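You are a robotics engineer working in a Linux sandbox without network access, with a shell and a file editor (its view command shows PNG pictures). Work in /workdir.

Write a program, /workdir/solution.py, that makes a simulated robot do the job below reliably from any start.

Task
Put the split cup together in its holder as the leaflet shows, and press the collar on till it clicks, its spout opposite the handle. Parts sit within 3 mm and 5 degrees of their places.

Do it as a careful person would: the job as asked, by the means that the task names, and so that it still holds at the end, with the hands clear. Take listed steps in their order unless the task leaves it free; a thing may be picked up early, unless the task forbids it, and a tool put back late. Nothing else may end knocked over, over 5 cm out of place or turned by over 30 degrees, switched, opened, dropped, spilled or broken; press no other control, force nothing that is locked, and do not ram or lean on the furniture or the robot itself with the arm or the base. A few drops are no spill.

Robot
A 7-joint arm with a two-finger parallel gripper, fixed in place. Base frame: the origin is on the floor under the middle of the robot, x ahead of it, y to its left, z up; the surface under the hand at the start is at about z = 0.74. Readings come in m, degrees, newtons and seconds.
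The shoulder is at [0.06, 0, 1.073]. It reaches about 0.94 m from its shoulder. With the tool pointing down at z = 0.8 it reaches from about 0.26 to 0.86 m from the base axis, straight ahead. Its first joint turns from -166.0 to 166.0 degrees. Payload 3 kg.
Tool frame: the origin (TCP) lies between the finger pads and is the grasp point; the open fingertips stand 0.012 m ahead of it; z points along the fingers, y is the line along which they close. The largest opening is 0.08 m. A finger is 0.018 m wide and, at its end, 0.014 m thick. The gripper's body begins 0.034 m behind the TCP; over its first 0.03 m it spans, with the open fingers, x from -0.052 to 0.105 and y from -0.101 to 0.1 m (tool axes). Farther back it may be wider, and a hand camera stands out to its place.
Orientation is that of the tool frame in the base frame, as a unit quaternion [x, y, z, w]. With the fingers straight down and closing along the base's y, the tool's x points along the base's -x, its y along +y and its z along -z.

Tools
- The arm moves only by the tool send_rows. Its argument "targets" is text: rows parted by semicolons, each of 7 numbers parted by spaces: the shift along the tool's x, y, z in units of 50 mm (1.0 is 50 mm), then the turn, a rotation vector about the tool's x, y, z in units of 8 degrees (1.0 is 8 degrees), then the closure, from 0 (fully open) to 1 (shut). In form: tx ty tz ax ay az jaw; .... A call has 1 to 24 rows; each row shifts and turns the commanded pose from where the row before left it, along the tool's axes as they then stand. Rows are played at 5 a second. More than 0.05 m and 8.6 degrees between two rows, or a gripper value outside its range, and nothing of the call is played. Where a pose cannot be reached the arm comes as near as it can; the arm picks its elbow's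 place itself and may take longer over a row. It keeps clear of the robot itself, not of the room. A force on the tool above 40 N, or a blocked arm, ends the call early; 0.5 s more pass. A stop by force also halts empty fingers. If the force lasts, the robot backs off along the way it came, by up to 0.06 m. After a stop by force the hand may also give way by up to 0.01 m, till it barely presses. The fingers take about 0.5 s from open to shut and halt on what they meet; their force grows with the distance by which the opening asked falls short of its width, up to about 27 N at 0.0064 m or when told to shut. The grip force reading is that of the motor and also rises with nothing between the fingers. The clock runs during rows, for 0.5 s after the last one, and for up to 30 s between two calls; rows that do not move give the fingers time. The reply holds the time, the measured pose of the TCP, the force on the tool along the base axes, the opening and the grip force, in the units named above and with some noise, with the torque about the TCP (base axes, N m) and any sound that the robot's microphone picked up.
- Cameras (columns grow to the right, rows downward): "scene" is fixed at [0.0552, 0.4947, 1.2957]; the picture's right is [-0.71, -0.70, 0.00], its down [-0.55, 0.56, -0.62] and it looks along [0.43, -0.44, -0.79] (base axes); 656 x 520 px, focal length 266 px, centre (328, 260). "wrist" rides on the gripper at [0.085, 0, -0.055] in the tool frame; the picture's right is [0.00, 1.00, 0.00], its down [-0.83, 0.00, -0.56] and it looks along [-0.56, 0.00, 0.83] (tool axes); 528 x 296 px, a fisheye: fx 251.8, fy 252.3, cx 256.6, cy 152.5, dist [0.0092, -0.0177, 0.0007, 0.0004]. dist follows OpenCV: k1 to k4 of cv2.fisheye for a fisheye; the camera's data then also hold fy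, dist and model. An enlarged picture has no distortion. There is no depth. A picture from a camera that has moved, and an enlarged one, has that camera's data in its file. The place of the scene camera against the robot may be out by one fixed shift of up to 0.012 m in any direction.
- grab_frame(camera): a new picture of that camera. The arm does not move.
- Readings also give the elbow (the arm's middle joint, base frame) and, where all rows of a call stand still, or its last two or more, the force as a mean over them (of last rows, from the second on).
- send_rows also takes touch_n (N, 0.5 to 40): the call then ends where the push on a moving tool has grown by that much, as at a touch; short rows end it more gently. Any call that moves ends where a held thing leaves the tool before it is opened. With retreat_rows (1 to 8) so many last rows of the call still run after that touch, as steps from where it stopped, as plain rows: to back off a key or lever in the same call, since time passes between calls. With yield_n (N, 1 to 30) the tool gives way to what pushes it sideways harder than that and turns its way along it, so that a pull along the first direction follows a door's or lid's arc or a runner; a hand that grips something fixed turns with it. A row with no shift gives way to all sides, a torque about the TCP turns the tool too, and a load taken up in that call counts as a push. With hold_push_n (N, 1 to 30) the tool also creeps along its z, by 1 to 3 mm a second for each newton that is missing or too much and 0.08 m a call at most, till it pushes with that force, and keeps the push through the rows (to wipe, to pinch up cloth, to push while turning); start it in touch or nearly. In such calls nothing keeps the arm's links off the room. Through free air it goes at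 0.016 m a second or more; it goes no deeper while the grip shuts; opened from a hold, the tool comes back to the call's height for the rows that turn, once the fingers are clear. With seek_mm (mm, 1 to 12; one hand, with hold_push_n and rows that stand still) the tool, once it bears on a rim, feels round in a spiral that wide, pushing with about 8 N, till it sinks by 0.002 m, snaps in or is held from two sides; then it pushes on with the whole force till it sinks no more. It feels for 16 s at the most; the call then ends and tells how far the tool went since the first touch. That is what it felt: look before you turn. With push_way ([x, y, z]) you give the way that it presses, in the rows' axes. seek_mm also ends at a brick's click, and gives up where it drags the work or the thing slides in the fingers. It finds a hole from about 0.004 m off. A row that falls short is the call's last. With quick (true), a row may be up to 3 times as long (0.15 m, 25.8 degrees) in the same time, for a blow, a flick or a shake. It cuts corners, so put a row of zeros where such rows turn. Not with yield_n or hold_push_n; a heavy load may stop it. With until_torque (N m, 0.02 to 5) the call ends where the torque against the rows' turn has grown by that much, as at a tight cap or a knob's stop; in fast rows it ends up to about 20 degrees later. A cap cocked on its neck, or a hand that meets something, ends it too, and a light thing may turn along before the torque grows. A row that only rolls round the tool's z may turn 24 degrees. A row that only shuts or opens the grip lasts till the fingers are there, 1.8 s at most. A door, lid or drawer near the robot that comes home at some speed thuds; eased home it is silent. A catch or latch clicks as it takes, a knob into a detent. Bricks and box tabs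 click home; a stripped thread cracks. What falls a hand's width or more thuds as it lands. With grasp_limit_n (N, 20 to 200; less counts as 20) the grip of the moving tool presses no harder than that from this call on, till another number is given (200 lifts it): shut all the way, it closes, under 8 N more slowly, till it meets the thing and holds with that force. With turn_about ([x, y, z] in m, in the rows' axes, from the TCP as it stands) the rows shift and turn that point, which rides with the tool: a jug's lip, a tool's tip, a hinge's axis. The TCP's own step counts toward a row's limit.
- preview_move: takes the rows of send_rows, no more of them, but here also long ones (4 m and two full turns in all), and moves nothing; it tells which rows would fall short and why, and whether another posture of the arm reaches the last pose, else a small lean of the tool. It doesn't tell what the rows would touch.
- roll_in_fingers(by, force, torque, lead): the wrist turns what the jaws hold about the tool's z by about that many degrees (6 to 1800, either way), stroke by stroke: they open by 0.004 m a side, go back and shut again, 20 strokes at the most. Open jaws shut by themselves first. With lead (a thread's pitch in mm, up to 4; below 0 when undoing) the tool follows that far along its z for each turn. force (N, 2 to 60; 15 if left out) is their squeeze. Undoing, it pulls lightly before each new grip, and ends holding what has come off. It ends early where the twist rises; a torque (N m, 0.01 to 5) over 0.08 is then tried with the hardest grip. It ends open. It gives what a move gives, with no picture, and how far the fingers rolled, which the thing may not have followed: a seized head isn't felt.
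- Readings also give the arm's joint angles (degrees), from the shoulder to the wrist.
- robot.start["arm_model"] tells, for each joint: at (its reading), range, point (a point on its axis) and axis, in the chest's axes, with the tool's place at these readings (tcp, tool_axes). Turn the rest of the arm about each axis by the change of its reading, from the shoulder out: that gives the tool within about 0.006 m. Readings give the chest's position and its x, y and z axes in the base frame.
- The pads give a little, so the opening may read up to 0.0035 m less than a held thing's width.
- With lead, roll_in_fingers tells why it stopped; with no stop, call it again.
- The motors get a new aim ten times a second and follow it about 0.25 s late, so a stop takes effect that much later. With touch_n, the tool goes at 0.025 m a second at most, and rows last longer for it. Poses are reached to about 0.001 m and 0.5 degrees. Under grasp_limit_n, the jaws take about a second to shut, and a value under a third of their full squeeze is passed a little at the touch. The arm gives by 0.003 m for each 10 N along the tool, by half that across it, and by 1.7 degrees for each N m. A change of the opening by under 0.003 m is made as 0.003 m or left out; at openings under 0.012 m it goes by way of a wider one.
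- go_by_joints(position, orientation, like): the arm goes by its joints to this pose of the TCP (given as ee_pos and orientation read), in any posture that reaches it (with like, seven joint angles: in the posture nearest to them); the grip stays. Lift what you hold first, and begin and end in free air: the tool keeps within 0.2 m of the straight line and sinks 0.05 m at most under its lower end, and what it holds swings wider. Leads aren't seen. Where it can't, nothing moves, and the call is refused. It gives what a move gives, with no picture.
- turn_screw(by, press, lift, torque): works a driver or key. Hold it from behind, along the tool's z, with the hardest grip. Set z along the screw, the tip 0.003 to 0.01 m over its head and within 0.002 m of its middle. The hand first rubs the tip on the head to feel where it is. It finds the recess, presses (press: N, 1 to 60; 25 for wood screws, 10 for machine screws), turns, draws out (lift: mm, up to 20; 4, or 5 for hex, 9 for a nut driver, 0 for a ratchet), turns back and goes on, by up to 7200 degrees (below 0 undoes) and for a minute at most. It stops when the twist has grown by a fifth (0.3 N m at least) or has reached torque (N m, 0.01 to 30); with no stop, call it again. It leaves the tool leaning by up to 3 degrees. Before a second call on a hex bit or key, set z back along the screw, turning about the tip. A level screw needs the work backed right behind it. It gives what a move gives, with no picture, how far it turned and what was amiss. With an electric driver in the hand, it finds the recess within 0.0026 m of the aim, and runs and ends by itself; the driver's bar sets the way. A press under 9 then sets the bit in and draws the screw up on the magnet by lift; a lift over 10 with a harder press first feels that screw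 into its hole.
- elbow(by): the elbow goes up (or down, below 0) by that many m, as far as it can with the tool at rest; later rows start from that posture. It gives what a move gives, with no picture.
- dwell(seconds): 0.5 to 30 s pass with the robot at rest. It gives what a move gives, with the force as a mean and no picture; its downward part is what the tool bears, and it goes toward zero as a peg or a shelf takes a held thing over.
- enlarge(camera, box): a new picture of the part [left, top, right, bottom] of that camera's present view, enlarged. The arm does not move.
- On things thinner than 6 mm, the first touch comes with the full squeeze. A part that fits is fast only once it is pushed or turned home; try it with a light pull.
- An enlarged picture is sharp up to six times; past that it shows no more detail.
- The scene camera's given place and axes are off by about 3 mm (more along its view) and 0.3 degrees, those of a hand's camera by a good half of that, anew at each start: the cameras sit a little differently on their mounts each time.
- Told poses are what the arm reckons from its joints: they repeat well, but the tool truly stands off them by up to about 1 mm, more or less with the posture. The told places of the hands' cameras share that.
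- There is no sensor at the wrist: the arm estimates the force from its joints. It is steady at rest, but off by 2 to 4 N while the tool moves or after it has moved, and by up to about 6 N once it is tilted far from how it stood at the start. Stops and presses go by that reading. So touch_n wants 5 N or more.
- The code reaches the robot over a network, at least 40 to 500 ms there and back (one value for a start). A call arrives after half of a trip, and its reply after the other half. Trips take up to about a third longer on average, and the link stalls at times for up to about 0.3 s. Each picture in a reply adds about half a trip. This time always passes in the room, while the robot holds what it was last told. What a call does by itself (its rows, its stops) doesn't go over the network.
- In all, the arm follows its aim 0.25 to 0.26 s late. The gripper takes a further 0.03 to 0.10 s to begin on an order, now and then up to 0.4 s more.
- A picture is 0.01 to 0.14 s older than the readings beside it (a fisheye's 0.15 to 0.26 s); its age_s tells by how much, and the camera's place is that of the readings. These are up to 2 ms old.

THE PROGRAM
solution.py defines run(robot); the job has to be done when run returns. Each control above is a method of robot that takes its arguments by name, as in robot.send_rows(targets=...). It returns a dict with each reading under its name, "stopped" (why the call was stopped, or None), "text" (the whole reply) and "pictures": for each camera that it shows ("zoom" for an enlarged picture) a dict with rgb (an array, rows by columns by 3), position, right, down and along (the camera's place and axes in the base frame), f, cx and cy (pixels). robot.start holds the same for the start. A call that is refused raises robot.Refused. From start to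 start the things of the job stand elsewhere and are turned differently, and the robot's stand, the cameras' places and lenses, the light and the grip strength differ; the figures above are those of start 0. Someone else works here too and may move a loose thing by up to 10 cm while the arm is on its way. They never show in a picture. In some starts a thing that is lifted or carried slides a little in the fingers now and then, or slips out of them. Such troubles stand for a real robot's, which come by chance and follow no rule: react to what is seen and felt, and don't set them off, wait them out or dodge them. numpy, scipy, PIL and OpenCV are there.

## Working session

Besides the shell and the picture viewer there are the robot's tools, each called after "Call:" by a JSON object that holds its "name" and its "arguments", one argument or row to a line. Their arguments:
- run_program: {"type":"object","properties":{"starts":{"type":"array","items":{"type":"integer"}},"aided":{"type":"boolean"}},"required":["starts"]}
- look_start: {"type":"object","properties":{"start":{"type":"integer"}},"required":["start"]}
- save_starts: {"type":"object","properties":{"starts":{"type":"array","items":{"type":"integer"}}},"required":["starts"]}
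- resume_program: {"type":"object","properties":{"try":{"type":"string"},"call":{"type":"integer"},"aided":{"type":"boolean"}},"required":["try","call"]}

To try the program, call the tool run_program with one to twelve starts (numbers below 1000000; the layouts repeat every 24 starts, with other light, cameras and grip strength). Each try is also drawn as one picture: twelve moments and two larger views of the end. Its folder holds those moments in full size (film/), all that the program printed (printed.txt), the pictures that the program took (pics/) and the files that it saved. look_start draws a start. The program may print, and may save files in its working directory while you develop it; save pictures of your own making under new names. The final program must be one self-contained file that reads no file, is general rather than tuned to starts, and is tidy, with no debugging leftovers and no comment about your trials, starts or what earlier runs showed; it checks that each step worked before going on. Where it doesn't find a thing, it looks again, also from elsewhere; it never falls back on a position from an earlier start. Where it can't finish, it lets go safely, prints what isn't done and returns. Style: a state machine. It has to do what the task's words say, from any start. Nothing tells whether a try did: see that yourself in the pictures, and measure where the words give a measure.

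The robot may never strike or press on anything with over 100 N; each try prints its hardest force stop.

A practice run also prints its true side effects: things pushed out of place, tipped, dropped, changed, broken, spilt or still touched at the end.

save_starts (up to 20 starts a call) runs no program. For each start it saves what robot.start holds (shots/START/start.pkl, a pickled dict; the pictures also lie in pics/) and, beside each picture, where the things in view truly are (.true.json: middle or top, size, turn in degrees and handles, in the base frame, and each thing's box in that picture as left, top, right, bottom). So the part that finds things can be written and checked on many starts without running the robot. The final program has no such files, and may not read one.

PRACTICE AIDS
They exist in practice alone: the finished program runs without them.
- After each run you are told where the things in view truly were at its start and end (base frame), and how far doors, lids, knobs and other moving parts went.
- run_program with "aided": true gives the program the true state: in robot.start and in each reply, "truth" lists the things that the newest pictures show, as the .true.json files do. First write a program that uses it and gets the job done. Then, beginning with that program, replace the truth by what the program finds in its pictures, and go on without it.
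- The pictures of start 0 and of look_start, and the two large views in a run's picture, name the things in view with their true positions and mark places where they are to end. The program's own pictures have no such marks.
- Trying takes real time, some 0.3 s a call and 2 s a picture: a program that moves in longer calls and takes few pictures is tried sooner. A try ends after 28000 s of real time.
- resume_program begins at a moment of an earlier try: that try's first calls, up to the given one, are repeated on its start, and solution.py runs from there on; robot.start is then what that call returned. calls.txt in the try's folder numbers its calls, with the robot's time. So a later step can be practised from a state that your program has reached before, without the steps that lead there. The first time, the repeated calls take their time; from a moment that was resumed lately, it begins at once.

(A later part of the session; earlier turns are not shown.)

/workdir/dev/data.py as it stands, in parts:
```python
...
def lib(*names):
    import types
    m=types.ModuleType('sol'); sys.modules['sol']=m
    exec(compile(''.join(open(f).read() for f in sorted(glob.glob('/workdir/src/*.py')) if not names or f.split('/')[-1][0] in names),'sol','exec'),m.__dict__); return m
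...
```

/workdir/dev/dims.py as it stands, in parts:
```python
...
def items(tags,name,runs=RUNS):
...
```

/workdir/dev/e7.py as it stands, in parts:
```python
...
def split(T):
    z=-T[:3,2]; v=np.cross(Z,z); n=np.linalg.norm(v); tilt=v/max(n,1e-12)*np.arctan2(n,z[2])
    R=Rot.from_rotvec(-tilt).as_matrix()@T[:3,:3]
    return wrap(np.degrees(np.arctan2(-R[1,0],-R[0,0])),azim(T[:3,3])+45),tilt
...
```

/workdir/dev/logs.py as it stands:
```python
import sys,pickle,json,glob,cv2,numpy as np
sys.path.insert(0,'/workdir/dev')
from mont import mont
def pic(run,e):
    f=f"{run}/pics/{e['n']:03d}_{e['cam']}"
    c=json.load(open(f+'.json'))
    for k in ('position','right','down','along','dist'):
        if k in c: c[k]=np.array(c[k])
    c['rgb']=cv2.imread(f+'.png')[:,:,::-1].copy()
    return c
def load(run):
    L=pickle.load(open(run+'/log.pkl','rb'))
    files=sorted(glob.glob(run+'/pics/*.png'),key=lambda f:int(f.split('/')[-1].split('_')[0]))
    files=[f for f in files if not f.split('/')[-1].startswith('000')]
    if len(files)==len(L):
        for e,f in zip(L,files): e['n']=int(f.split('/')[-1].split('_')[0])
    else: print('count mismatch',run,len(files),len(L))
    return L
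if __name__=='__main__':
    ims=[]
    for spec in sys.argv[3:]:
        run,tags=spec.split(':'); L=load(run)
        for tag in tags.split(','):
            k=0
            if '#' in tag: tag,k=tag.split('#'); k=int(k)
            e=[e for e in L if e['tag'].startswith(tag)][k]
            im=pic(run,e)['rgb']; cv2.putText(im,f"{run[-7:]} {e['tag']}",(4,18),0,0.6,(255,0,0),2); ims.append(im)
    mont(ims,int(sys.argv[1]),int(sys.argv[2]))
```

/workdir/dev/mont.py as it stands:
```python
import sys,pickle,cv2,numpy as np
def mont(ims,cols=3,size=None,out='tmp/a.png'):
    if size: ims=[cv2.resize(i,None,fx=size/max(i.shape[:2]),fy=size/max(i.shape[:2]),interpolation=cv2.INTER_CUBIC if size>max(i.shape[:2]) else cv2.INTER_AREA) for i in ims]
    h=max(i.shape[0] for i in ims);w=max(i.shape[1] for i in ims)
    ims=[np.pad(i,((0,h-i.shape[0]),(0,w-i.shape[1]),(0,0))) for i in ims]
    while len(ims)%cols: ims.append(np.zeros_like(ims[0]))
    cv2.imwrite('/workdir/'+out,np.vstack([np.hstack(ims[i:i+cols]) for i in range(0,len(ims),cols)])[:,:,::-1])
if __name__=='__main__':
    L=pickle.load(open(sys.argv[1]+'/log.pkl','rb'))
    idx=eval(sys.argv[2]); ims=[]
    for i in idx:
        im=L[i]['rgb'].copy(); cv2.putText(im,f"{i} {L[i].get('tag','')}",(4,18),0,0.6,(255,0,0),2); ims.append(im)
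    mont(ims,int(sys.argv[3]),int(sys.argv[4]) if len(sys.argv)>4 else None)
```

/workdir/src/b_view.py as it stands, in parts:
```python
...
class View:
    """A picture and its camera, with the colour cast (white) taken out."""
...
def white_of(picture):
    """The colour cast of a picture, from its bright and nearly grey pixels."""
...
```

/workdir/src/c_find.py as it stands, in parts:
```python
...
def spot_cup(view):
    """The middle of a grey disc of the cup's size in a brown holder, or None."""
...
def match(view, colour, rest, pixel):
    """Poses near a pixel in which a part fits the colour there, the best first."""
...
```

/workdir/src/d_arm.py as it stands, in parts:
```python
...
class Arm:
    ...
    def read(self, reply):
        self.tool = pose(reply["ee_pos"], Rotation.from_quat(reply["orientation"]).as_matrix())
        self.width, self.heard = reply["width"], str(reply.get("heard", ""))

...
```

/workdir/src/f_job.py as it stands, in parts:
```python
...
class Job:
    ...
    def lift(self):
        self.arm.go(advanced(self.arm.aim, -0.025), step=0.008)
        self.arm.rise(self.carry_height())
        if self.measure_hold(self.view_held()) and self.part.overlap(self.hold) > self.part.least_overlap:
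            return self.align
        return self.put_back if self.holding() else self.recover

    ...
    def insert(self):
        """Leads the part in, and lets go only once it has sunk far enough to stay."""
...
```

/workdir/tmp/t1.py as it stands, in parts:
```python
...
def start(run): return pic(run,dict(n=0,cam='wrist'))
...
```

View /workdir/runs/016_start0/film.png

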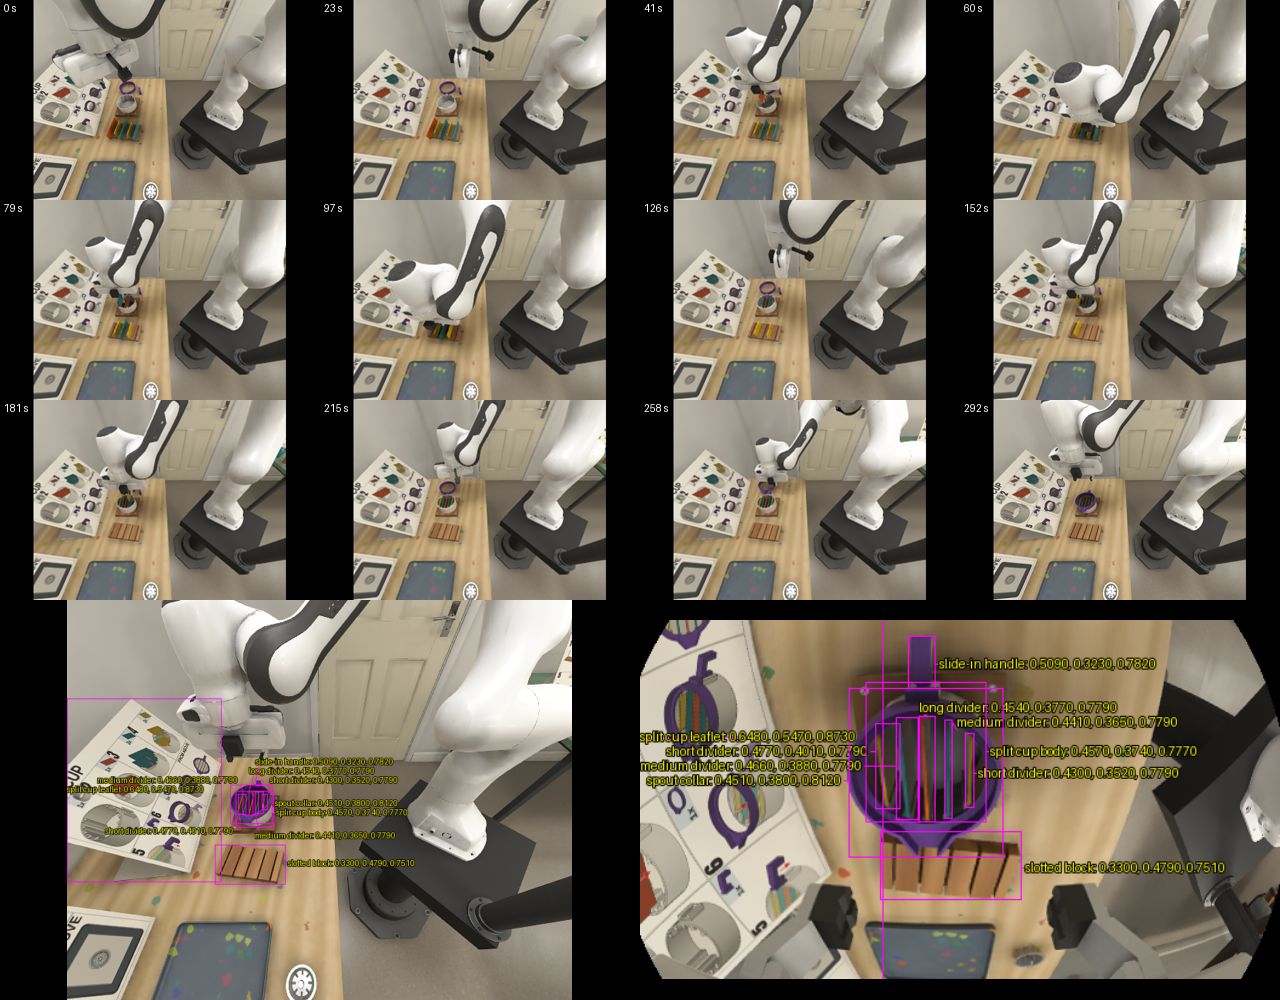

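```bash
cd /workdir && ls runs/016_start0 | head -20; cat > dev/sum.py <<'E'
import sys,glob,re,collections
# python3 dev/sum.py 017 : anomalies of each run of a batch
for run in sorted(glob.glob('/workdir/runs/%s_*'%sys.argv[1]),key=lambda r:int(r.split('start')[-1])):
    try: L=open(run+'/out.txt').read().splitlines()
    except OSError: print(run,'no out'); continue
    seq=collections.OrderedDict(); notes=[]; state=''; part=''; lows=[]
    for l in L:
        m=re.match(r'(\w+) (.*)#(\d+) t',l)
        if m:
            state,part,n=m.group(1),m.group(2).strip(),m.group(3)
            seq.setdefault(part,[]).append(state); continue
        s=l.strip(); tag='%s/%s#%s '%(part[:3],state,n)
        if s.startswith(('STOP','OFF','REFUSED')) or (s.startswith('HEARD') and 'snap' not in s) or (s.startswith('touch') and state not in('press','put_back')): notes.append(tag+s[:70])
        if s.startswith('hold'):
            v=eval(s[5:s.index(']')+1]); sup=float(s.split('sup')[1].split()[0])
            if v[2]<-2.5 and not (notes and 'slid' in notes[-1] and abs(float(notes[-1].split()[-1])-v[2])<1.5 and part[:3]==notes[-1][:3]): notes.append(tag+'slid %.1f'%v[2])
            if sup<.55: notes.append(tag+'sup %.2f'%sup)
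        if s.startswith('mouth') and 'touch' in s:
            v=eval(s[6:s.index(']')+1])
            if -v[2]<{'h':30,'c':4}.get(part[0],12): notes.append(tag+'jam %s'%v)
    ab=dict(find='f',approach='a',grasp='g',lift='l',align='A',insert='I',inspect='.',put_back='B',push_home='H',press='P',recover='R',give_up='X',survey='s',gauge='G',finish='',right_up='U')
    norm={'lon':'sG.faglAI.','med':'faglAI.'*2,'sho':'faglAI.'*2,'han':'faglAI.','col':'faglAI.P.','':''}
    odd=['%s:%s'%(p[:3],q) for p,q in((p,''.join(ab.get(x,'?') for x in q)) for p,q in seq.items()) if q!=norm[p[:3]]]
    print(run.split('start')[-1],'OK' if any(l.startswith('Done') for l in L) else 'FAIL '+L[-2][:80],L[-1][4:9],*odd,*['| '+n for n in notes[:int(sys.argv[2]) if len(sys.argv)>2 else 8]])
E
python3 dev/sum.py 016
```

```text
calls.txt
film
film.png
log.pkl
out.txt
pics
printed.txt
solution.py
0 OK t292  | col/align#176 slid -6.9
```

Call:
{"name": "run_program", "arguments": {
  "starts": [25,26,27,28,29,32,37,39]
}}

```text
start 25: the program ran to its end; ended at 349 s after 231 calls; force stops 0; side effects: none; picture: runs/017_start25/film.png
truly, at the start (base frame, m): short divider middle [0.018, 0.774, 0.775], turned -9.0 degrees; medium divider middle [0.003, 0.679, 0.775], turned -9.0 degrees; long divider middle [0.023, 0.805, 0.775], turned -9.0 degrees; medium divider middle [0.013, 0.742, 0.775], turned -9.0 degrees; short divider middle [0.008, 0.711, 0.775], turned -9.0 degrees; slide-in handle middle [0.328, 0.603, 0.756], turned 172.0 degrees; spout collar middle [0.383, 0.771, 0.752], turned -176.0 degrees
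truly, at the end (base frame, m): short divider middle [0.207, 0.754, 0.779], turned 2.0 degrees; medium divider middle [0.204, 0.804, 0.779], turned 2.0 degrees; long divider middle [0.205, 0.787, 0.779], turned 2.0 degrees; medium divider middle [0.206, 0.771, 0.779], turned 2.0 degrees; short divider middle [0.204, 0.821, 0.779], turned 2.0 degrees; slide-in handle middle [0.282, 0.79, 0.782], turned 2.0 degrees; spout collar middle [0.383, 0.771, 0.752], turned -176.0 degrees; split cup body middle [0.209, 0.787, 0.777], turned 2.0 degrees; split cup leaflet middle [0.215, 1.03, 0.873], turned 15.0 degrees; slotted block middle [0.013, 0.741, 0.751], turned -9.0 degrees
Not done: handle, collar END t349 calls 231

start 26: the program ran to its end; ended at 334 s after 201 calls; force stops 0; side effects: none; picture: runs/017_start26/film.png
truly, at the start (base frame, m): short divider middle [0.521, 0.583, 0.775], turned -17.0 degrees; medium divider middle [0.492, 0.491, 0.775], turned -17.0 degrees; long divider middle [0.53, 0.613, 0.775], turned -17.0 degrees; medium divider middle [0.511, 0.552, 0.775], turned -17.0 degrees; short divider middle [0.501, 0.522, 0.775], turned -17.0 degrees; slide-in handle middle [0.617, 0.281, 0.756], turned 173.0 degrees; spout collar middle [0.788, 0.326, 0.752], turned -160.0 degrees
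truly, at the end (base frame, m): short divider middle [0.643, 0.423, 0.779], turned 135.0 degrees; medium divider middle [0.678, 0.46, 0.779], turned 135.0 degrees; long divider middle [0.666, 0.448, 0.779], turned 135.0 degrees; medium divider middle [0.654, 0.436, 0.779], turned 135.0 degrees; short divider middle [0.691, 0.471, 0.779], turned 135.0 degrees; slide-in handle middle [0.721, 0.393, 0.782], turned -45.0 degrees; spout collar middle [0.664, 0.45, 0.812], turned -45.0 degrees; split cup body middle [0.669, 0.444, 0.777], turned -45.0 degrees; slotted block middle [0.511, 0.553, 0.751], turned -17.0 degrees; split cup leaflet middle [0.851, 0.645, 0.873], turned -62.0 degrees
Done: the dividers and the handle are in their seats, and the collar has clicked. END t334 calls 201

start 27: the program ran to its end; ended at 331 s after 218 calls; force stops 0; side effects: none; picture: runs/017_start27/film.png
truly, at the start (base frame, m): short divider middle [0.44, 0.585, 0.775], turned -22.0 degrees; medium divider middle [0.403, 0.497, 0.775], turned -22.0 degrees; long divider middle [0.452, 0.615, 0.775], turned -22.0 degrees; medium divider middle [0.428, 0.556, 0.775], turned -22.0 degrees; short divider middle [0.416, 0.526, 0.775], turned -22.0 degrees; slide-in handle middle [0.516, 0.192, 0.756], turned -122.0 degrees; spout collar middle [0.707, 0.307, 0.752], turned -117.0 degrees; slotted block middle [0.428, 0.556, 0.751], turned -22.0 degrees; split cup body middle [0.563, 0.408, 0.777], turned -45.0 degrees; pouring strainer middle [0.164, 0.581, 0.757], turned -45.0 degrees; drip tray middle [0.288, 0.705, 0.747], turned -45.0 degrees
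truly, at the end (base frame, m): short divider middle [0.585, 0.435, 0.779], turned 134.0 degrees; medium divider middle [0.572, 0.423, 0.779], turned 134.0 degrees; long divider middle [0.56, 0.412, 0.779], turned 134.0 degrees; medium divider middle [0.548, 0.4, 0.779], turned 134.0 degrees; short divider middle [0.535, 0.389, 0.779], turned -46.0 degrees; slide-in handle middle [0.614, 0.357, 0.782], turned -46.0 degrees; spout collar middle [0.557, 0.415, 0.812], turned -46.0 degrees; split cup body middle [0.563, 0.409, 0.777], turned -46.0 degrees; split cup leaflet middle [0.713, 0.598, 0.873], turned -41.0 degrees; slotted block middle [0.428, 0.556, 0.751], turned -22.0 degrees
Done: the dividers and the handle are in their seats, and the collar has clicked. END t331 calls 218

start 28: the program ran to its end; ended at 332 s after 225 calls; force stops 0; side effects: none; picture: runs/017_start28/film.png
truly, at the start (base frame, m): short divider middle [0.024, 0.758, 0.775], turned 1.0 degrees; medium divider middle [0.026, 0.662, 0.775], turned 1.0 degrees; long divider middle [0.024, 0.79, 0.775], turned 1.0 degrees; medium divider middle [0.025, 0.726, 0.775], turned 1.0 degrees; short divider middle [0.025, 0.694, 0.775], turned 1.0 degrees; slide-in handle middle [0.106, 0.517, 0.756], turned -70.0 degrees; spout collar middle [0.226, 0.536, 0.752], turned -2.0 degrees; split cup body middle [0.209, 0.687, 0.777], turned 0.0 degrees; slotted block middle [0.025, 0.726, 0.751], turned 1.0 degrees
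truly, at the end (base frame, m): short divider middle [0.205, 0.722, 0.779], turned 179.0 degrees; medium divider middle [0.205, 0.671, 0.779], turned 179.0 degrees; long divider middle [0.205, 0.688, 0.779], turned 0.0 degrees; medium divider middle [0.205, 0.704, 0.779], turned 179.0 degrees; short divider middle [0.205, 0.654, 0.779], turned 180.0 degrees; slide-in handle middle [0.282, 0.687, 0.782], turned -1.0 degrees; spout collar middle [0.201, 0.688, 0.812], turned -1.0 degrees; split cup body middle [0.209, 0.688, 0.777], turned -1.0 degrees; slotted block middle [0.025, 0.724, 0.751], turned 2.0 degrees; split cup leaflet middle [0.189, 0.961, 0.873], turned 8.0 degrees
Done: the dividers and the handle are in their seats, and the collar has clicked. END t332 calls 225

start 29: the program ran to its end; ended at 35 s after 47 calls; force stops 0; side effects: none; picture: runs/017_start29/film.png
truly, at the start (base frame, m): short divider middle [0.003, 0.524, 0.775], turned 0.0 degrees; medium divider middle [0.003, 0.428, 0.775], turned 0.0 degrees; long divider middle [0.004, 0.556, 0.775], turned 0.0 degrees; medium divider middle [0.003, 0.492, 0.775], turned 0.0 degrees; short divider middle [0.003, 0.46, 0.775], turned 0.0 degrees; slide-in handle middle [0.198, 0.479, 0.756], turned 177.0 degrees; spout collar middle [0.36, 0.595, 0.752], turned 44.0 degrees; pouring strainer middle [-0.245, 0.427, 0.757], turned 0.0 degrees; slotted block middle [0.003, 0.492, 0.751], turned 0.0 degrees; drip tray middle [-0.245, 0.602, 0.747], turned 0.0 degrees
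truly, at the end (base frame, m): short divider middle [0.003, 0.524, 0.775], turned 0.0 degrees; medium divider middle [0.003, 0.428, 0.775], turned 0.0 degrees; long divider middle [0.004, 0.556, 0.775], turned 0.0 degrees; medium divider middle [0.003, 0.492, 0.775], turned 0.0 degrees; short divider middle [0.003, 0.46, 0.775], turned 0.0 degrees; slide-in handle middle [0.198, 0.479, 0.756], turned 177.0 degrees; spout collar middle [0.36, 0.595, 0.752], turned 44.0 degrees; slotted block middle [0.003, 0.492, 0.751], turned 0.0 degrees; split cup body middle [0.159, 0.587, 0.777], turned 0.0 degrees; pouring strainer middle [-0.245, 0.427, 0.757], turned 0.0 degrees
solution.py:669: RuntimeWarning: Mean of empty slice.
  if colour[view.draw([self.top], seat)[0] > 0].mean() < 0.4:
  ret = ret.dtype.type(ret / rcount)
Not done: handle, collar END t35 calls 47

start 32: the program ran to its end; ended at 23 s after 33 calls; force stops 0; side effects: none; picture: runs/017_start32/film.png
truly, at the start (base frame, m): short divider middle [-0.009, 0.803, 0.775], turned -4.0 degrees; medium divider middle [-0.017, 0.707, 0.775], turned -4.0 degrees; long divider middle [-0.007, 0.835, 0.775], turned -4.0 degrees; medium divider middle [-0.012, 0.771, 0.775], turned -4.0 degrees; short divider middle [-0.014, 0.739, 0.775], turned -4.0 degrees; slide-in handle middle [0.35, 0.597, 0.756], turned -129.0 degrees; spout collar middle [0.34, 0.723, 0.752], turned -3.0 degrees; pouring strainer middle [-0.245, 0.577, 0.757], turned 0.0 degrees
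truly, at the end (base frame, m): short divider middle [-0.009, 0.803, 0.775], turned -4.0 degrees; medium divider middle [-0.017, 0.707, 0.775], turned -4.0 degrees; long divider middle [-0.007, 0.835, 0.775], turned -4.0 degrees; medium divider middle [-0.012, 0.771, 0.775], turned -4.0 degrees; short divider middle [-0.014, 0.739, 0.775], turned -4.0 degrees; slide-in handle middle [0.35, 0.597, 0.756], turned -129.0 degrees; spout collar middle [0.34, 0.723, 0.752], turned -3.0 degrees; split cup body middle [0.159, 0.737, 0.777], turned 0.0 degrees; slotted block middle [-0.012, 0.771, 0.751], turned -4.0 degrees; pouring strainer middle [-0.245, 0.577, 0.757], turned 0.0 degrees
solution.py:669: RuntimeWarning: Mean of empty slice.
  if colour[view.draw([self.top], seat)[0] > 0].mean() < 0.4:
  ret = ret.dtype.type(ret / rcount)
Not done: handle, collar END t23 calls 33

start 37: the program ran to its end; ended at 332 s after 196 calls; force stops 0; side effects: none; picture: runs/017_start37/film.png
truly, at the start (base frame, m): short divider middle [0.045, 0.707, 0.775], turned -35.0 degrees; medium divider middle [-0.01, 0.629, 0.775], turned -35.0 degrees; long divider middle [0.064, 0.734, 0.775], turned -35.0 degrees; medium divider middle [0.027, 0.681, 0.775], turned -35.0 degrees; short divider middle [0.009, 0.655, 0.775], turned -35.0 degrees; slide-in handle middle [0.373, 0.599, 0.756], turned 9.0 degrees; spout collar middle [0.38, 0.712, 0.752], turned -2.0 degrees
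truly, at the end (base frame, m): short divider middle [0.205, 0.771, 0.779], turned -1.0 degrees; medium divider middle [0.205, 0.754, 0.779], turned -1.0 degrees; long divider middle [0.204, 0.737, 0.779], turned -1.0 degrees; medium divider middle [0.204, 0.72, 0.779], turned -1.0 degrees; short divider middle [0.203, 0.703, 0.779], turned -1.0 degrees; slide-in handle middle [0.281, 0.737, 0.782], turned -1.0 degrees; spout collar middle [0.2, 0.737, 0.812], turned -1.0 degrees; split cup body middle [0.209, 0.737, 0.777], turned -1.0 degrees; slotted block middle [0.027, 0.681, 0.751], turned -35.0 degrees; split cup leaflet middle [0.163, 0.996, 0.873], turned 5.0 degrees
Done: the dividers and the handle are in their seats, and the collar has clicked. END t332 calls 196

start 39: the program ran to its end; ended at 254 s after 140 calls; force stops 0; side effects: none; picture: runs/017_start39/film.png
truly, at the start (base frame, m): short divider middle [0.532, 0.595, 0.775], turned -8.0 degrees; medium divider middle [0.52, 0.5, 0.775], turned -8.0 degrees; long divider middle [0.536, 0.627, 0.775], turned -8.0 degrees; medium divider middle [0.528, 0.564, 0.775], turned -8.0 degrees; short divider middle [0.524, 0.532, 0.775], turned -8.0 degrees; slide-in handle middle [0.705, 0.483, 0.756], turned 159.0 degrees; spout collar middle [0.682, 0.2, 0.752], turned -39.0 degrees; pouring strainer middle [0.235, 0.581, 0.757], turned -45.0 degrees
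truly, at the end (base frame, m): short divider middle [0.655, 0.436, 0.779], turned 135.0 degrees; medium divider middle [0.643, 0.424, 0.779], turned 135.0 degrees; long divider middle [0.631, 0.412, 0.779], turned 135.0 degrees; medium divider middle [0.619, 0.4, 0.779], turned 135.0 degrees; short divider middle [0.524, 0.533, 0.775], turned -8.0 degrees; slide-in handle middle [0.705, 0.483, 0.756], turned 159.0 degrees; spout collar middle [0.682, 0.2, 0.752], turned -39.0 degrees; split cup body middle [0.634, 0.409, 0.777], turned -45.0 degrees
Not done: short divider, handle, collar END t253 calls 140
```

```bash
cd /workdir && python3 dev/sum.py 017; head -8 runs/017_start29/out.txt; head -8 runs/017_start32/out.txt; tail -12 runs/017_start39/out.txt; grep -A22 "^insert handle" runs/017_start25/out.txt | head -30
```

```text
25 FAIL Not done: handle, collar t349  han:faglAI.H.H.H.H.H.H.H.H.H.H.H.H.H.H.H.HX | lon/grasp#18 sup 0.50 | sho/lift#112 slid -8.1
26 OK t334  han:faglAI.H. | sho/grasp#89 sup 0.48
27 OK t331  sho:faglAI.fagfagfaaglAI. | sho/lift#91 slid -8.4 | sho/lift#144 slid -10.2
28 OK t332  lon:sG.fagfaglAI. med:faaglAI.faglBfaglAI. | lon/grasp#18 touch [-0.1, 1.0, -12.1] [-0.1, 0.8, -1.2] | med/lift#81 slid -25.4 | sho/lift#147 slid -12.5
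29 FAIL Not done: handle, collar t35 c lon:sG. han:fafafafafX | lon/survey#0 OFF [75.7, 184.6, -52.3, -0.2, 0.1, 53.9] [16.1, -82.9, 61.7, 135.1, 6 | lon/survey#0 OFF [77.7, 187.3, -52.3, -0.2, 0.2, 53.8] [16.1, -83.0, 61.7, 135.1, 6 | lon/gauge#5 OFF [184.8, 175.7, -168.0, -0.1, -0.1, 50.1] [6.2, -96.6, 59.9, 134.1, | lon/gauge#5 OFF [175.8, -186.6, -167.8, -0.1, 0.0, -39.8] [6.3, -96.6, 59.9, 134.1 | lon/gauge#5 OFF [-175.3, 186.5, -167.8, -0.0, -0.1, 140.3] [6.3, -96.6, 59.9, 134. | lon/inspect#11 OFF [-308.8, 300.8, -516.4, -27.7, 45.0, 138.3] [7.1, -98.7, 60.3, 135 | han/find#14 OFF [456.8, 207.4, -166.2, 6.7, 15.7, 41.7] [7.1, -98.7, 60.3, 135.7,  | han/approach#16 OFF [294.5, -223.5, -495.6, 34.5, 21.7, -34.4] [7.1, -98.7, 60.3, 135.
32 FAIL Not done: handle, collar t23 c lon:sG. han:fafafX | lon/survey#0 OFF [179.3, 192.9, -37.3, 0.1, 0.2, 55.4] [10.4, -82.4, 66.3, 128.4, 6 | lon/survey#0 OFF [101.9, 115.6, -22.2, -0.0, -0.2, 31.5] [-6.9, -82.5, 70.1, 122.3, | lon/gauge#5 OFF [224.7, 112.9, -149.2, -0.1, -0.1, 31.9] [-6.9, -82.4, 70.1, 122.3 | lon/gauge#5 OFF [112.9, -227.3, -149.2, -0.1, 0.0, -58.1] [-6.9, -82.4, 70.1, 122. | lon/gauge#5 OFF [-112.9, 227.4, -149.2, -0.0, -0.1, 121.9] [-6.9, -82.4, 70.1, 122 | lon/inspect#11 OFF [-73.1, -127.9, -121.8, 0.1, -0.3, 105.5] [-6.3, -92.0, 69.1, 129. | han/find#13 OFF [-245.3, 54.3, 5.3, -0.1, -0.1, 12.8] [-6.4, -92.0, 69.1, 129.5, 7 | han/approach#15 OFF [55.5, 446.5, -150.3, -0.2, 0.2, -22.7] [-8.6, -97.2, 67.9, 131.7,
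37 OK t332  med:faaglAI.faglAI. | sho/grasp#118 sup 0.52
39 FAIL Not done: short divider, handle, collar t253  sho:faglAI.fagfafafX | sho/grasp#87 sup 0.47
survey long divider #0 t0
   OFF [75.7, 184.6, -52.3, -0.2, 0.1, 53.9] [16.1, -82.9, 61.7, 135.1, 64.5, 104.3, 28.6]
   OFF [77.7, 187.3, -52.3, -0.2, 0.2, 53.8] [16.1, -83.0, 61.7, 135.1, 64.5, 104.3, 28.7]
gauge long divider #5 t4
   OFF [184.8, 175.7, -168.0, -0.1, -0.1, 50.1] [6.2, -96.6, 59.9, 134.1, 73.0, 116.0, 19.0]
   OFF [175.8, -186.6, -167.8, -0.1, 0.0, -39.8] [6.3, -96.6, 59.9, 134.1, 73.0, 115.9, 19.1]
   OFF [-175.3, 186.5, -167.8, -0.0, -0.1, 140.3] [6.3, -96.6, 59.9, 134.1, 73.0, 115.9, 19.1]
   cup [301.9, 957.3] 0.0 mount [-318.3, 240.0, 1.7]
survey long divider #0 t0
   OFF [179.3, 192.9, -37.3, 0.1, 0.2, 55.4] [10.4, -82.4, 66.3, 128.4, 68.8, 103.6, 30.1]
   OFF [101.9, 115.6, -22.2, -0.0, -0.2, 31.5] [-6.9, -82.5, 70.1, 122.3, 72.8, 102.4, -3.1]
gauge long divider #5 t6
   OFF [224.7, 112.9, -149.2, -0.1, -0.1, 31.9] [-6.9, -82.4, 70.1, 122.3, 72.7, 102.4, -3.1]
   OFF [112.9, -227.3, -149.2, -0.1, 0.0, -58.1] [-6.9, -82.4, 70.1, 122.2, 72.7, 102.4, -3.1]
   OFF [-112.9, 227.4, -149.2, -0.0, -0.1, 121.9] [-6.9, -82.4, 70.1, 122.2, 72.7, 102.4, -3.1]
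   cup [78.2, 368.3] 0.0 mount [334.4, -173.0, -1.7]
approach short divider #120 t208
   sight upright [528.0, 533.0, 783.0] 170.0 0.52
   grip [0.0, 0.0, 40.0] 180.0 lean 0.1
find short divider #122 t214
   sight upright [523.0, 530.0, 783.0] 172.0 0.87
approach short divider #125 t222
   sight upright [524.0, 535.0, 783.0] 172.0 0.55
   grip [0.0, 0.0, 40.0] 180.0 lean 0.1
find short divider #127 t227
give_up short divider #140 t253
Not done: short divider, handle, collar
END t253 calls 140
insert handle #143 t205
   mouth [0.1, -0.1, 2.4]  [5.3, -1.2, 0.1]
   mouth [0.1, 1.0, -11.0]  [5.3, -1.1, 0.1]
inspect handle #149 t214
   cup [204.0, 787.6] -0.54 mount [1.5, 1.6, -3.7]
push_home handle #152 t216
inspect handle #155 t223
   cup [204.0, 786.9] -0.54 mount [1.5, 1.6, -3.7]
push_home handle #157 t224
inspect handle #160 t232
   cup [203.8, 787.9] -0.54 mount [1.5, 1.6, -3.7]
push_home handle #162 t233
inspect handle #165 t240
   cup [204.5, 787.3] -0.54 mount [1.5, 1.6, -3.7]
push_home handle #167 t241
inspect handle #170 t248
   cup [203.6, 787.8] -0.54 mount [1.5, 1.6, -3.7]
push_home handle #172 t249
inspect handle #175 t257
   cup [204.3, 787.2] -0.54 mount [1.5, 1.6, -3.7]
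push_home handle #177 t258
inspect handle #180 t265
   cup [204.5, 787.2] -0.54 mount [1.5, 1.6, -3.7]
```

```bash
cd /workdir && cat > tmp/t13.py <<'E'
import sys; sys.path.insert(0,'dev')
from data import *
S=lib()
for st in (29,32,25,26):
    run='runs/017_start%d'%st
    for cam in('wrist','scene'):
        p=pic(run,dict(n=0,cam=cam)); print(st,cam,S.spot_cup(S.View(p,S.white_of(p))),p['position'])
    L=load(run); print([e['p'] for e in L[:3]])
E
python3 tmp/t13.py; python3 dev/logs.py 4 400 "runs/017_start39:approach short#1,grasp short#1,approach short#2,grasp short#0" "runs/017_start27:grasp short#1,grasp short#2" "runs/017_start25:inspect handle#0,inspect handle#1"
```

```text
29 wrist [0.15 0.59 0.81] [-0.25  0.38  1.15]
29 scene None [0.22 0.65 1.45]
[array([-0.07,  0.4 ,  1.07]), array([-0.07,  0.4 ,  1.07]), array([-0.07,  0.4 ,  1.07])]
32 wrist [0.15 0.74 0.81] [-0.27  0.37  1.13]
32 scene [0.15 0.74 0.81] [0.05 0.5  1.45]
[array([-0.08,  0.44,  1.06]), array([0.01, 0.51, 1.04]), array([0.01, 0.51, 1.04])]
25 wrist [0.2  0.74 0.81] [0.17 0.38 1.1 ]
25 scene [0.21 0.79 0.81] [0.05 0.5  1.45]
[array([0.18, 0.65, 1.02]), array([0.18, 0.65, 1.02]), array([0.18, 0.65, 1.02])]
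26 wrist [0.63 0.41 0.81] [0.39 0.09 1.1 ]
26 scene [0.67 0.44 0.81] [0.23 0.5  1.46]
[array([0.55, 0.36, 1.02]), array([0.56, 0.36, 1.02]), array([0.56, 0.36, 1.02])]
```

View /workdir/tmp/a.png

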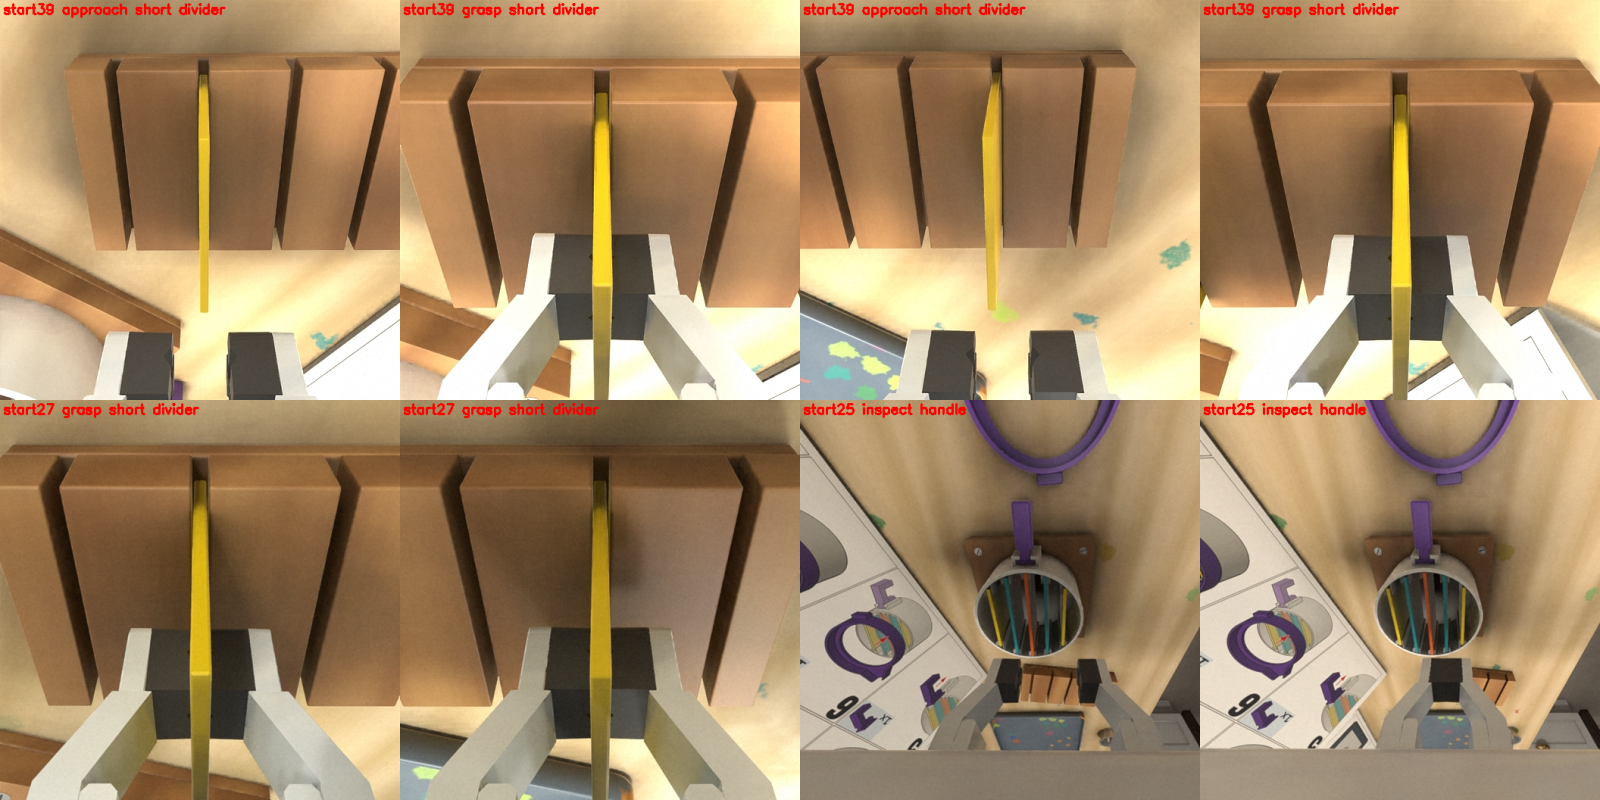

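```bash
cd /workdir && python3 - <<'E'
import pickle,numpy as np
for st in range(24):
    s=pickle.load(open(f'shots/{st}/start.pkl','rb')); print(st,s['ee_pos'],s['joint angles'],np.round(s['elbow'],2).tolist())
E
head -4 runs/017_start29/calls.txt; head -3 runs/012_start5/out.txt | cut -c1-200;  head -3 runs/012_start8/out.txt | cut -c1-200; head -c 1500 runs/017_start29/printed.txt
```

```text
0 [0.3563, 0.4094, 1.0548] [53.8, -6.1, 0.3, 128.2, 0.1, 57.9, 54.1] [0.09, 0.04, 1.4]
1 [-0.1793, 0.4512, 1.0821] [119.5, -6.8, -1.5, 124.8, -0.2, 61.9, 118.2] [0.04, 0.04, 1.4]
2 [0.4521, 0.3005, 1.0505] [37.4, -7.8, 0.0, 130.8, 0.1, 57.0, 37.4] [0.09, 0.02, 1.4]
3 [0.424, 0.0526, 1.0458] [8.3, -30.4, 0.0, 152.5, 0.0, 58.0, 8.3] [-0.03, -0.01, 1.39]
4 [-0.0223, 0.5006, 1.0593] [21.9, -21.9, 72.3, 126.4, 23.7, 62.8, 81.6] [-0.06, 0.04, 1.38]
5 [0.3586, 0.4298, 1.0751] [54.7, -4.2, 0.5, 122.9, 0.0, 61.3, 55.3] [0.09, 0.05, 1.39]
6 [0.3881, 0.1338, 1.0764] [25.7, -35.3, -3.2, 151.4, -2.1, 63.8, 24.0] [-0.04, -0.05, 1.38]
7 [0.4788, 0.0787, 1.0996] [9.6, -22.4, 0.9, 137.8, 0.4, 64.6, 10.3] [0.02, -0.01, 1.4]
8 [0.355, 0.3305, 1.0608] [48.1, -17.3, 0.2, 139.0, 0.0, 58.3, 48.2] [0.05, -0.01, 1.4]
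9 [0.2527, 0.4455, 1.0753] [66.3, -10.7, 0.3, 130.0, 0.0, 60.7, 66.5] [0.07, 0.02, 1.4]
10 [0.0905, 0.4252, 1.0429] [72.9, -19.5, 12.6, 143.3, 5.0, 55.9, 81.9] [0.03, -0.02, 1.4]
11 [0.4941, 0.2618, 1.0678] [30.9, -6.6, 0.1, 126.8, 0.0, 59.9, 31.0] [0.1, 0.02, 1.4]
12 [0.1263, 0.3729, 1.0014] [79.7, -24.2, 0.2, 154.7, 0.2, 49.7, 80.0] [0.05, -0.05, 1.39]
13 [0.0409, 0.4047, 1.0714] [64.9, -27.7, 25.9, 143.9, 13.2, 62.0, 81.8] [-0.01, -0.06, 1.39]
14 [0.4364, 0.2222, 1.0291] [29.8, -16.0, 0.8, 142.7, 0.3, 53.3, 30.4] [0.05, -0.0, 1.4]
15 [0.4432, 0.2389, 1.0807] [21.5, -17.2, 9.9, 135.5, 3.3, 61.4, 29.3] [0.04, 0.01, 1.4]
16 [0.412, 0.2963, 1.0918] [38.6, -16.0, 1.4, 132.9, 0.4, 63.1, 39.7] [0.05, -0.0, 1.4]
17 [0.0932, 0.4389, 1.0891] [72.5, -19.9, 12.2, 136.6, 4.7, 62.8, 81.8] [0.03, -0.02, 1.4]
18 [0.3847, 0.2955, 1.0232] [41.8, -15.2, 0.5, 142.9, 0.2, 52.3, 42.1] [0.06, -0.0, 1.4]
19 [0.3931, 0.1192, 1.0289] [26.7, -32.3, -7.0, 156.4, -4.5, 55.7, 23.3] [-0.02, -0.05, 1.38]
20 [0.3129, 0.4454, 1.0301] [59.9, -3.4, 0.5, 129.0, 0.1, 54.5, 60.4] [0.09, 0.06, 1.39]
21 [0.0344, 0.3807, 1.0767] [67.5, -32.6, 24.1, 146.9, 14.2, 64.1, 81.9] [-0.01, -0.09, 1.38]
22 [0.0872, 0.3668, 1.045] [74.8, -30.8, 10.5, 152.6, 6.6, 58.1, 80.4] [0.02, -0.08, 1.39]
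23 [0.1792, 0.399, 1.0101] [73.3, -18.1, 0.1, 147.8, 0.0, 50.2, 73.3] [0.05, -0.02, 1.4]
1 3.4 s send_rows
2 3.5 s grab_frame
3 4.5 s send_rows
4 4.6 s grab_frame
LAYOUT [('long divider', [0.004, 0.556], 0.0, 0.559), ('slide-in handle', [0.198, 0.479], 177.0, 0.498), ('spout collar', [0.36, 0.595], 44.0, 0.666), ('split cup body', [0.159, 0.587], 0.0, 0.595), (
    settle [[0.24, 0.49], [0.44, -0.41], [-0.66, 0.49]] rot [-0.11  0.   -0.23]
    done ([0.155, 0.587, 0.779], 0)
LAYOUT [('long divider', [-0.007, 0.835], -4.0, 0.838), ('slide-in handle', [0.35, 0.597], -129.0, 0.664), ('spout collar', [0.34, 0.723], -3.0, 0.775), ('split cup body', [0.159, 0.737], 0.0, 0.744),
    settle [[0.32, 0.01], [0.32, 0.01], [-0.58, 0.11]] rot [0.23 0.23 0.11]
    done ([0.154, 0.737, 0.779], 0)
solution.py:669: RuntimeWarning: Mean of empty slice.
  if colour[view.draw([self.top], seat)[0] > 0].mean() < 0.4:
numpy/_core/_methods.py:144: RuntimeWarning: invalid value encountered in divide
  ret = ret.dtype.type(ret / rcount)
Not done: handle, collar END t35 calls 47
```

View /workdir/runs/017_start29/film.png

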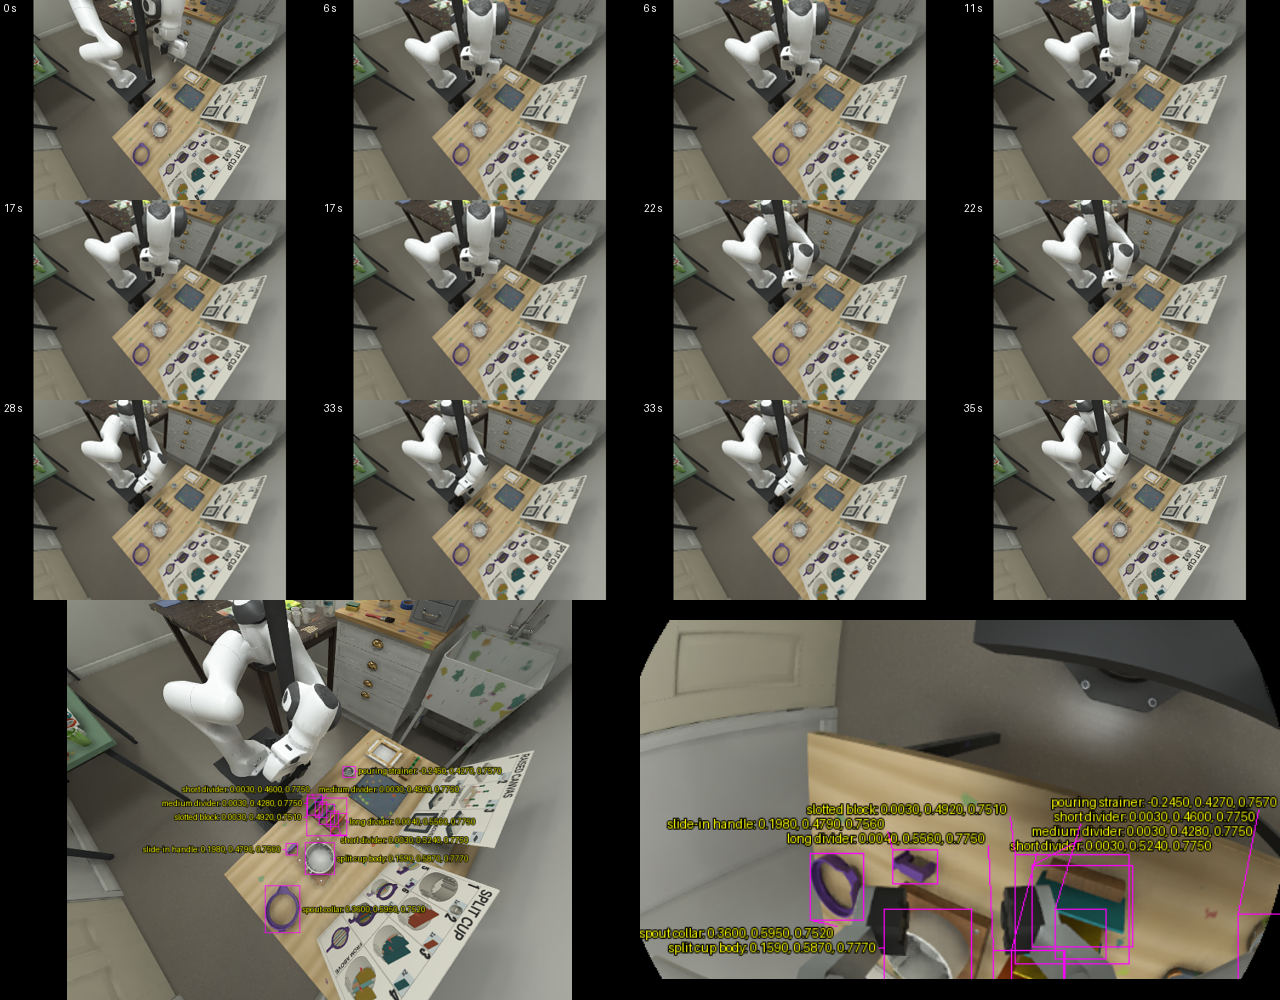

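Call:
{"name": "save_starts", "arguments": {
  "starts": [28,29,32,34,36,37,44,47,49,52,53,56,58,60,61,68,71,73,76,77]
}}

```text
shots/28: start.pkl, pics/000_scene.true.json, pics/000_wrist.true.json
shots/29: start.pkl, pics/000_scene.true.json, pics/000_wrist.true.json
shots/32: start.pkl, pics/000_scene.true.json, pics/000_wrist.true.json
shots/34: start.pkl, pics/000_scene.true.json, pics/000_wrist.true.json
shots/36: start.pkl, pics/000_scene.true.json, pics/000_wrist.true.json
shots/37: start.pkl, pics/000_scene.true.json, pics/000_wrist.true.json
shots/44: start.pkl, pics/000_scene.true.json, pics/000_wrist.true.json
shots/47: start.pkl, pics/000_scene.true.json, pics/000_wrist.true.json
shots/49: start.pkl, pics/000_scene.true.json, pics/000_wrist.true.json
shots/52: start.pkl, pics/000_scene.true.json, pics/000_wrist.true.json
shots/53: start.pkl, pics/000_scene.true.json, pics/000_wrist.true.json
shots/56: start.pkl, pics/000_scene.true.json, pics/000_wrist.true.json
shots/58: start.pkl, pics/000_scene.true.json, pics/000_wrist.true.json
shots/60: start.pkl, pics/000_scene.true.json, pics/000_wrist.true.json
shots/61: start.pkl, pics/000_scene.true.json, pics/000_wrist.true.json
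shots/68: start.pkl, pics/000_scene.true.json, pics/000_wrist.true.json
shots/71: start.pkl, pics/000_scene.true.json, pics/000_wrist.true.json
shots/73: start.pkl, pics/000_scene.true.json, pics/000_wrist.true.json
shots/76: start.pkl, pics/000_scene.true.json, pics/000_wrist.true.json
shots/77: start.pkl, pics/000_scene.true.json, pics/000_wrist.true.json
```

```bash
cd /workdir && python3 - <<'E'
import pickle,numpy as np,glob
for st in sorted(int(f.split('/')[1]) for f in glob.glob('shots/*')):
    if st<24: continue
    s=pickle.load(open(f'shots/{st}/start.pkl','rb')); print(st,s['ee_pos'],s['joint angles'],np.round(s['elbow'],2).tolist(),np.round(s['pictures']['scene']['position'],2).tolist())
E
```

```text
28 [0.1689, 0.4396, 1.0067] [75.3, -11.4, 0.8, 141.7, 0.2, 49.7, 75.9] [0.06, 0.02, 1.4] [0.39, 0.65, 1.3]
29 [-0.1655, 0.3758, 1.099] [57.6, -37.4, 54.3, 134.1, 31.2, 72.6, 95.3] [-0.08, -0.09, 1.35] [0.22, 0.65, 1.45]
32 [-0.187, 0.3653, 1.0763] [53.6, -42.3, 60.8, 135.2, 37.9, 73.0, 93.7] [-0.11, -0.1, 1.33] [0.05, 0.5, 1.45]
34 [-0.1686, 0.4581, 1.093] [103.9, -7.2, 12.1, 123.4, 1.7, 63.6, 115.2] [0.03, 0.04, 1.4] [0.39, 0.5, 1.45]
36 [0.286, 0.4547, 1.0612] [61.9, -6.1, 1.7, 127.3, 0.2, 58.8, 63.4] [0.08, 0.04, 1.4] [0.06, 0.65, 1.3]
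37 [0.378, 0.2902, 1.0405] [42.2, -18.1, 0.2, 142.9, 0.0, 55.2, 42.2] [0.04, -0.01, 1.4] [0.22, 0.65, 1.45]
44 [0.3461, 0.4396, 1.0338] [56.9, -1.5, 0.1, 126.2, 0.0, 55.5, 56.9] [0.1, 0.06, 1.39] [0.22, 0.5, 1.29]
47 [0.4006, 0.2884, 1.011] [40.0, -12.8, 0.2, 142.5, 0.0, 50.4, 40.2] [0.07, 0.01, 1.4] [0.06, 0.65, 1.45]
49 [-0.1312, 0.445, 1.027] [86.1, -8.7, 26.6, 134.4, 4.8, 53.5, 109.6] [0.03, 0.03, 1.4] [0.39, 0.51, 1.46]
52 [0.0198, 0.534, 1.1073] [76.7, -3.7, 17.2, 117.3, 1.3, 66.3, 93.3] [0.05, 0.06, 1.39] [0.21, 0.5, 1.3]
53 [-0.1897, 0.3637, 1.0634] [54.7, -40.7, 61.6, 136.5, 37.5, 70.4, 94.7] [-0.1, -0.1, 1.34] [0.05, 0.64, 1.45]
56 [-0.1607, 0.4991, 1.0234] [118.4, 2.5, -4.6, 122.9, 0.3, 54.5, 113.6] [0.02, 0.09, 1.39] [0.05, 0.65, 1.45]
58 [0.0527, 0.4159, 1.0554] [65.5, -24.0, 24.2, 143.8, 11.2, 58.7, 81.9] [0.0, -0.04, 1.39] [0.22, 0.65, 1.45]
60 [0.4265, 0.2312, 1.0335] [30.8, -17.1, 1.4, 143.0, 0.5, 54.0, 31.8] [0.05, -0.01, 1.4] [0.22, 0.65, 1.45]
61 [0.1051, 0.358, 1.0761] [76.5, -34.0, 5.8, 150.4, 3.7, 63.5, 79.6] [0.03, -0.1, 1.38] [0.4, 0.5, 1.45]
68 [-0.1043, 0.4021, 1.0557] [99.2, -18.9, 12.5, 140.9, 4.7, 57.7, 108.4] [0.05, -0.03, 1.4] [0.39, 0.5, 1.3]
71 [-0.1787, 0.3697, 1.0505] [54.4, -38.8, 61.9, 138.2, 36.8, 67.4, 94.0] [-0.1, -0.09, 1.34] [0.05, 0.65, 1.45]
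73 [0.3544, 0.2802, 1.093] [45.5, -25.8, -1.8, 141.7, -0.9, 64.1, 44.3] [0.02, -0.05, 1.39] [0.05, 0.65, 1.45]
76 [-0.0026, 0.4137, 1.061] [57.2, -28.1, 38.6, 142.5, 19.5, 61.5, 83.1] [-0.03, -0.05, 1.38] [0.39, 0.65, 1.3]
77 [-0.1979, 0.359, 1.0041] [52.5, -38.1, 69.6, 141.0, 41.2, 61.7, 94.7] [-0.11, -0.09, 1.34] [0.05, 0.65, 1.45]
```

```bash
cd /workdir && python3 - <<'E'
import sys; sys.path.insert(0,'dev')
from data import *
ims=[pickle.load(open(f'shots/{st}/start.pkl','rb'))['pictures']['scene']['rgb'] for st in (29,32,53,77,1,56)]
mont(ims,3,520)
E
```

```text
(no output)
```

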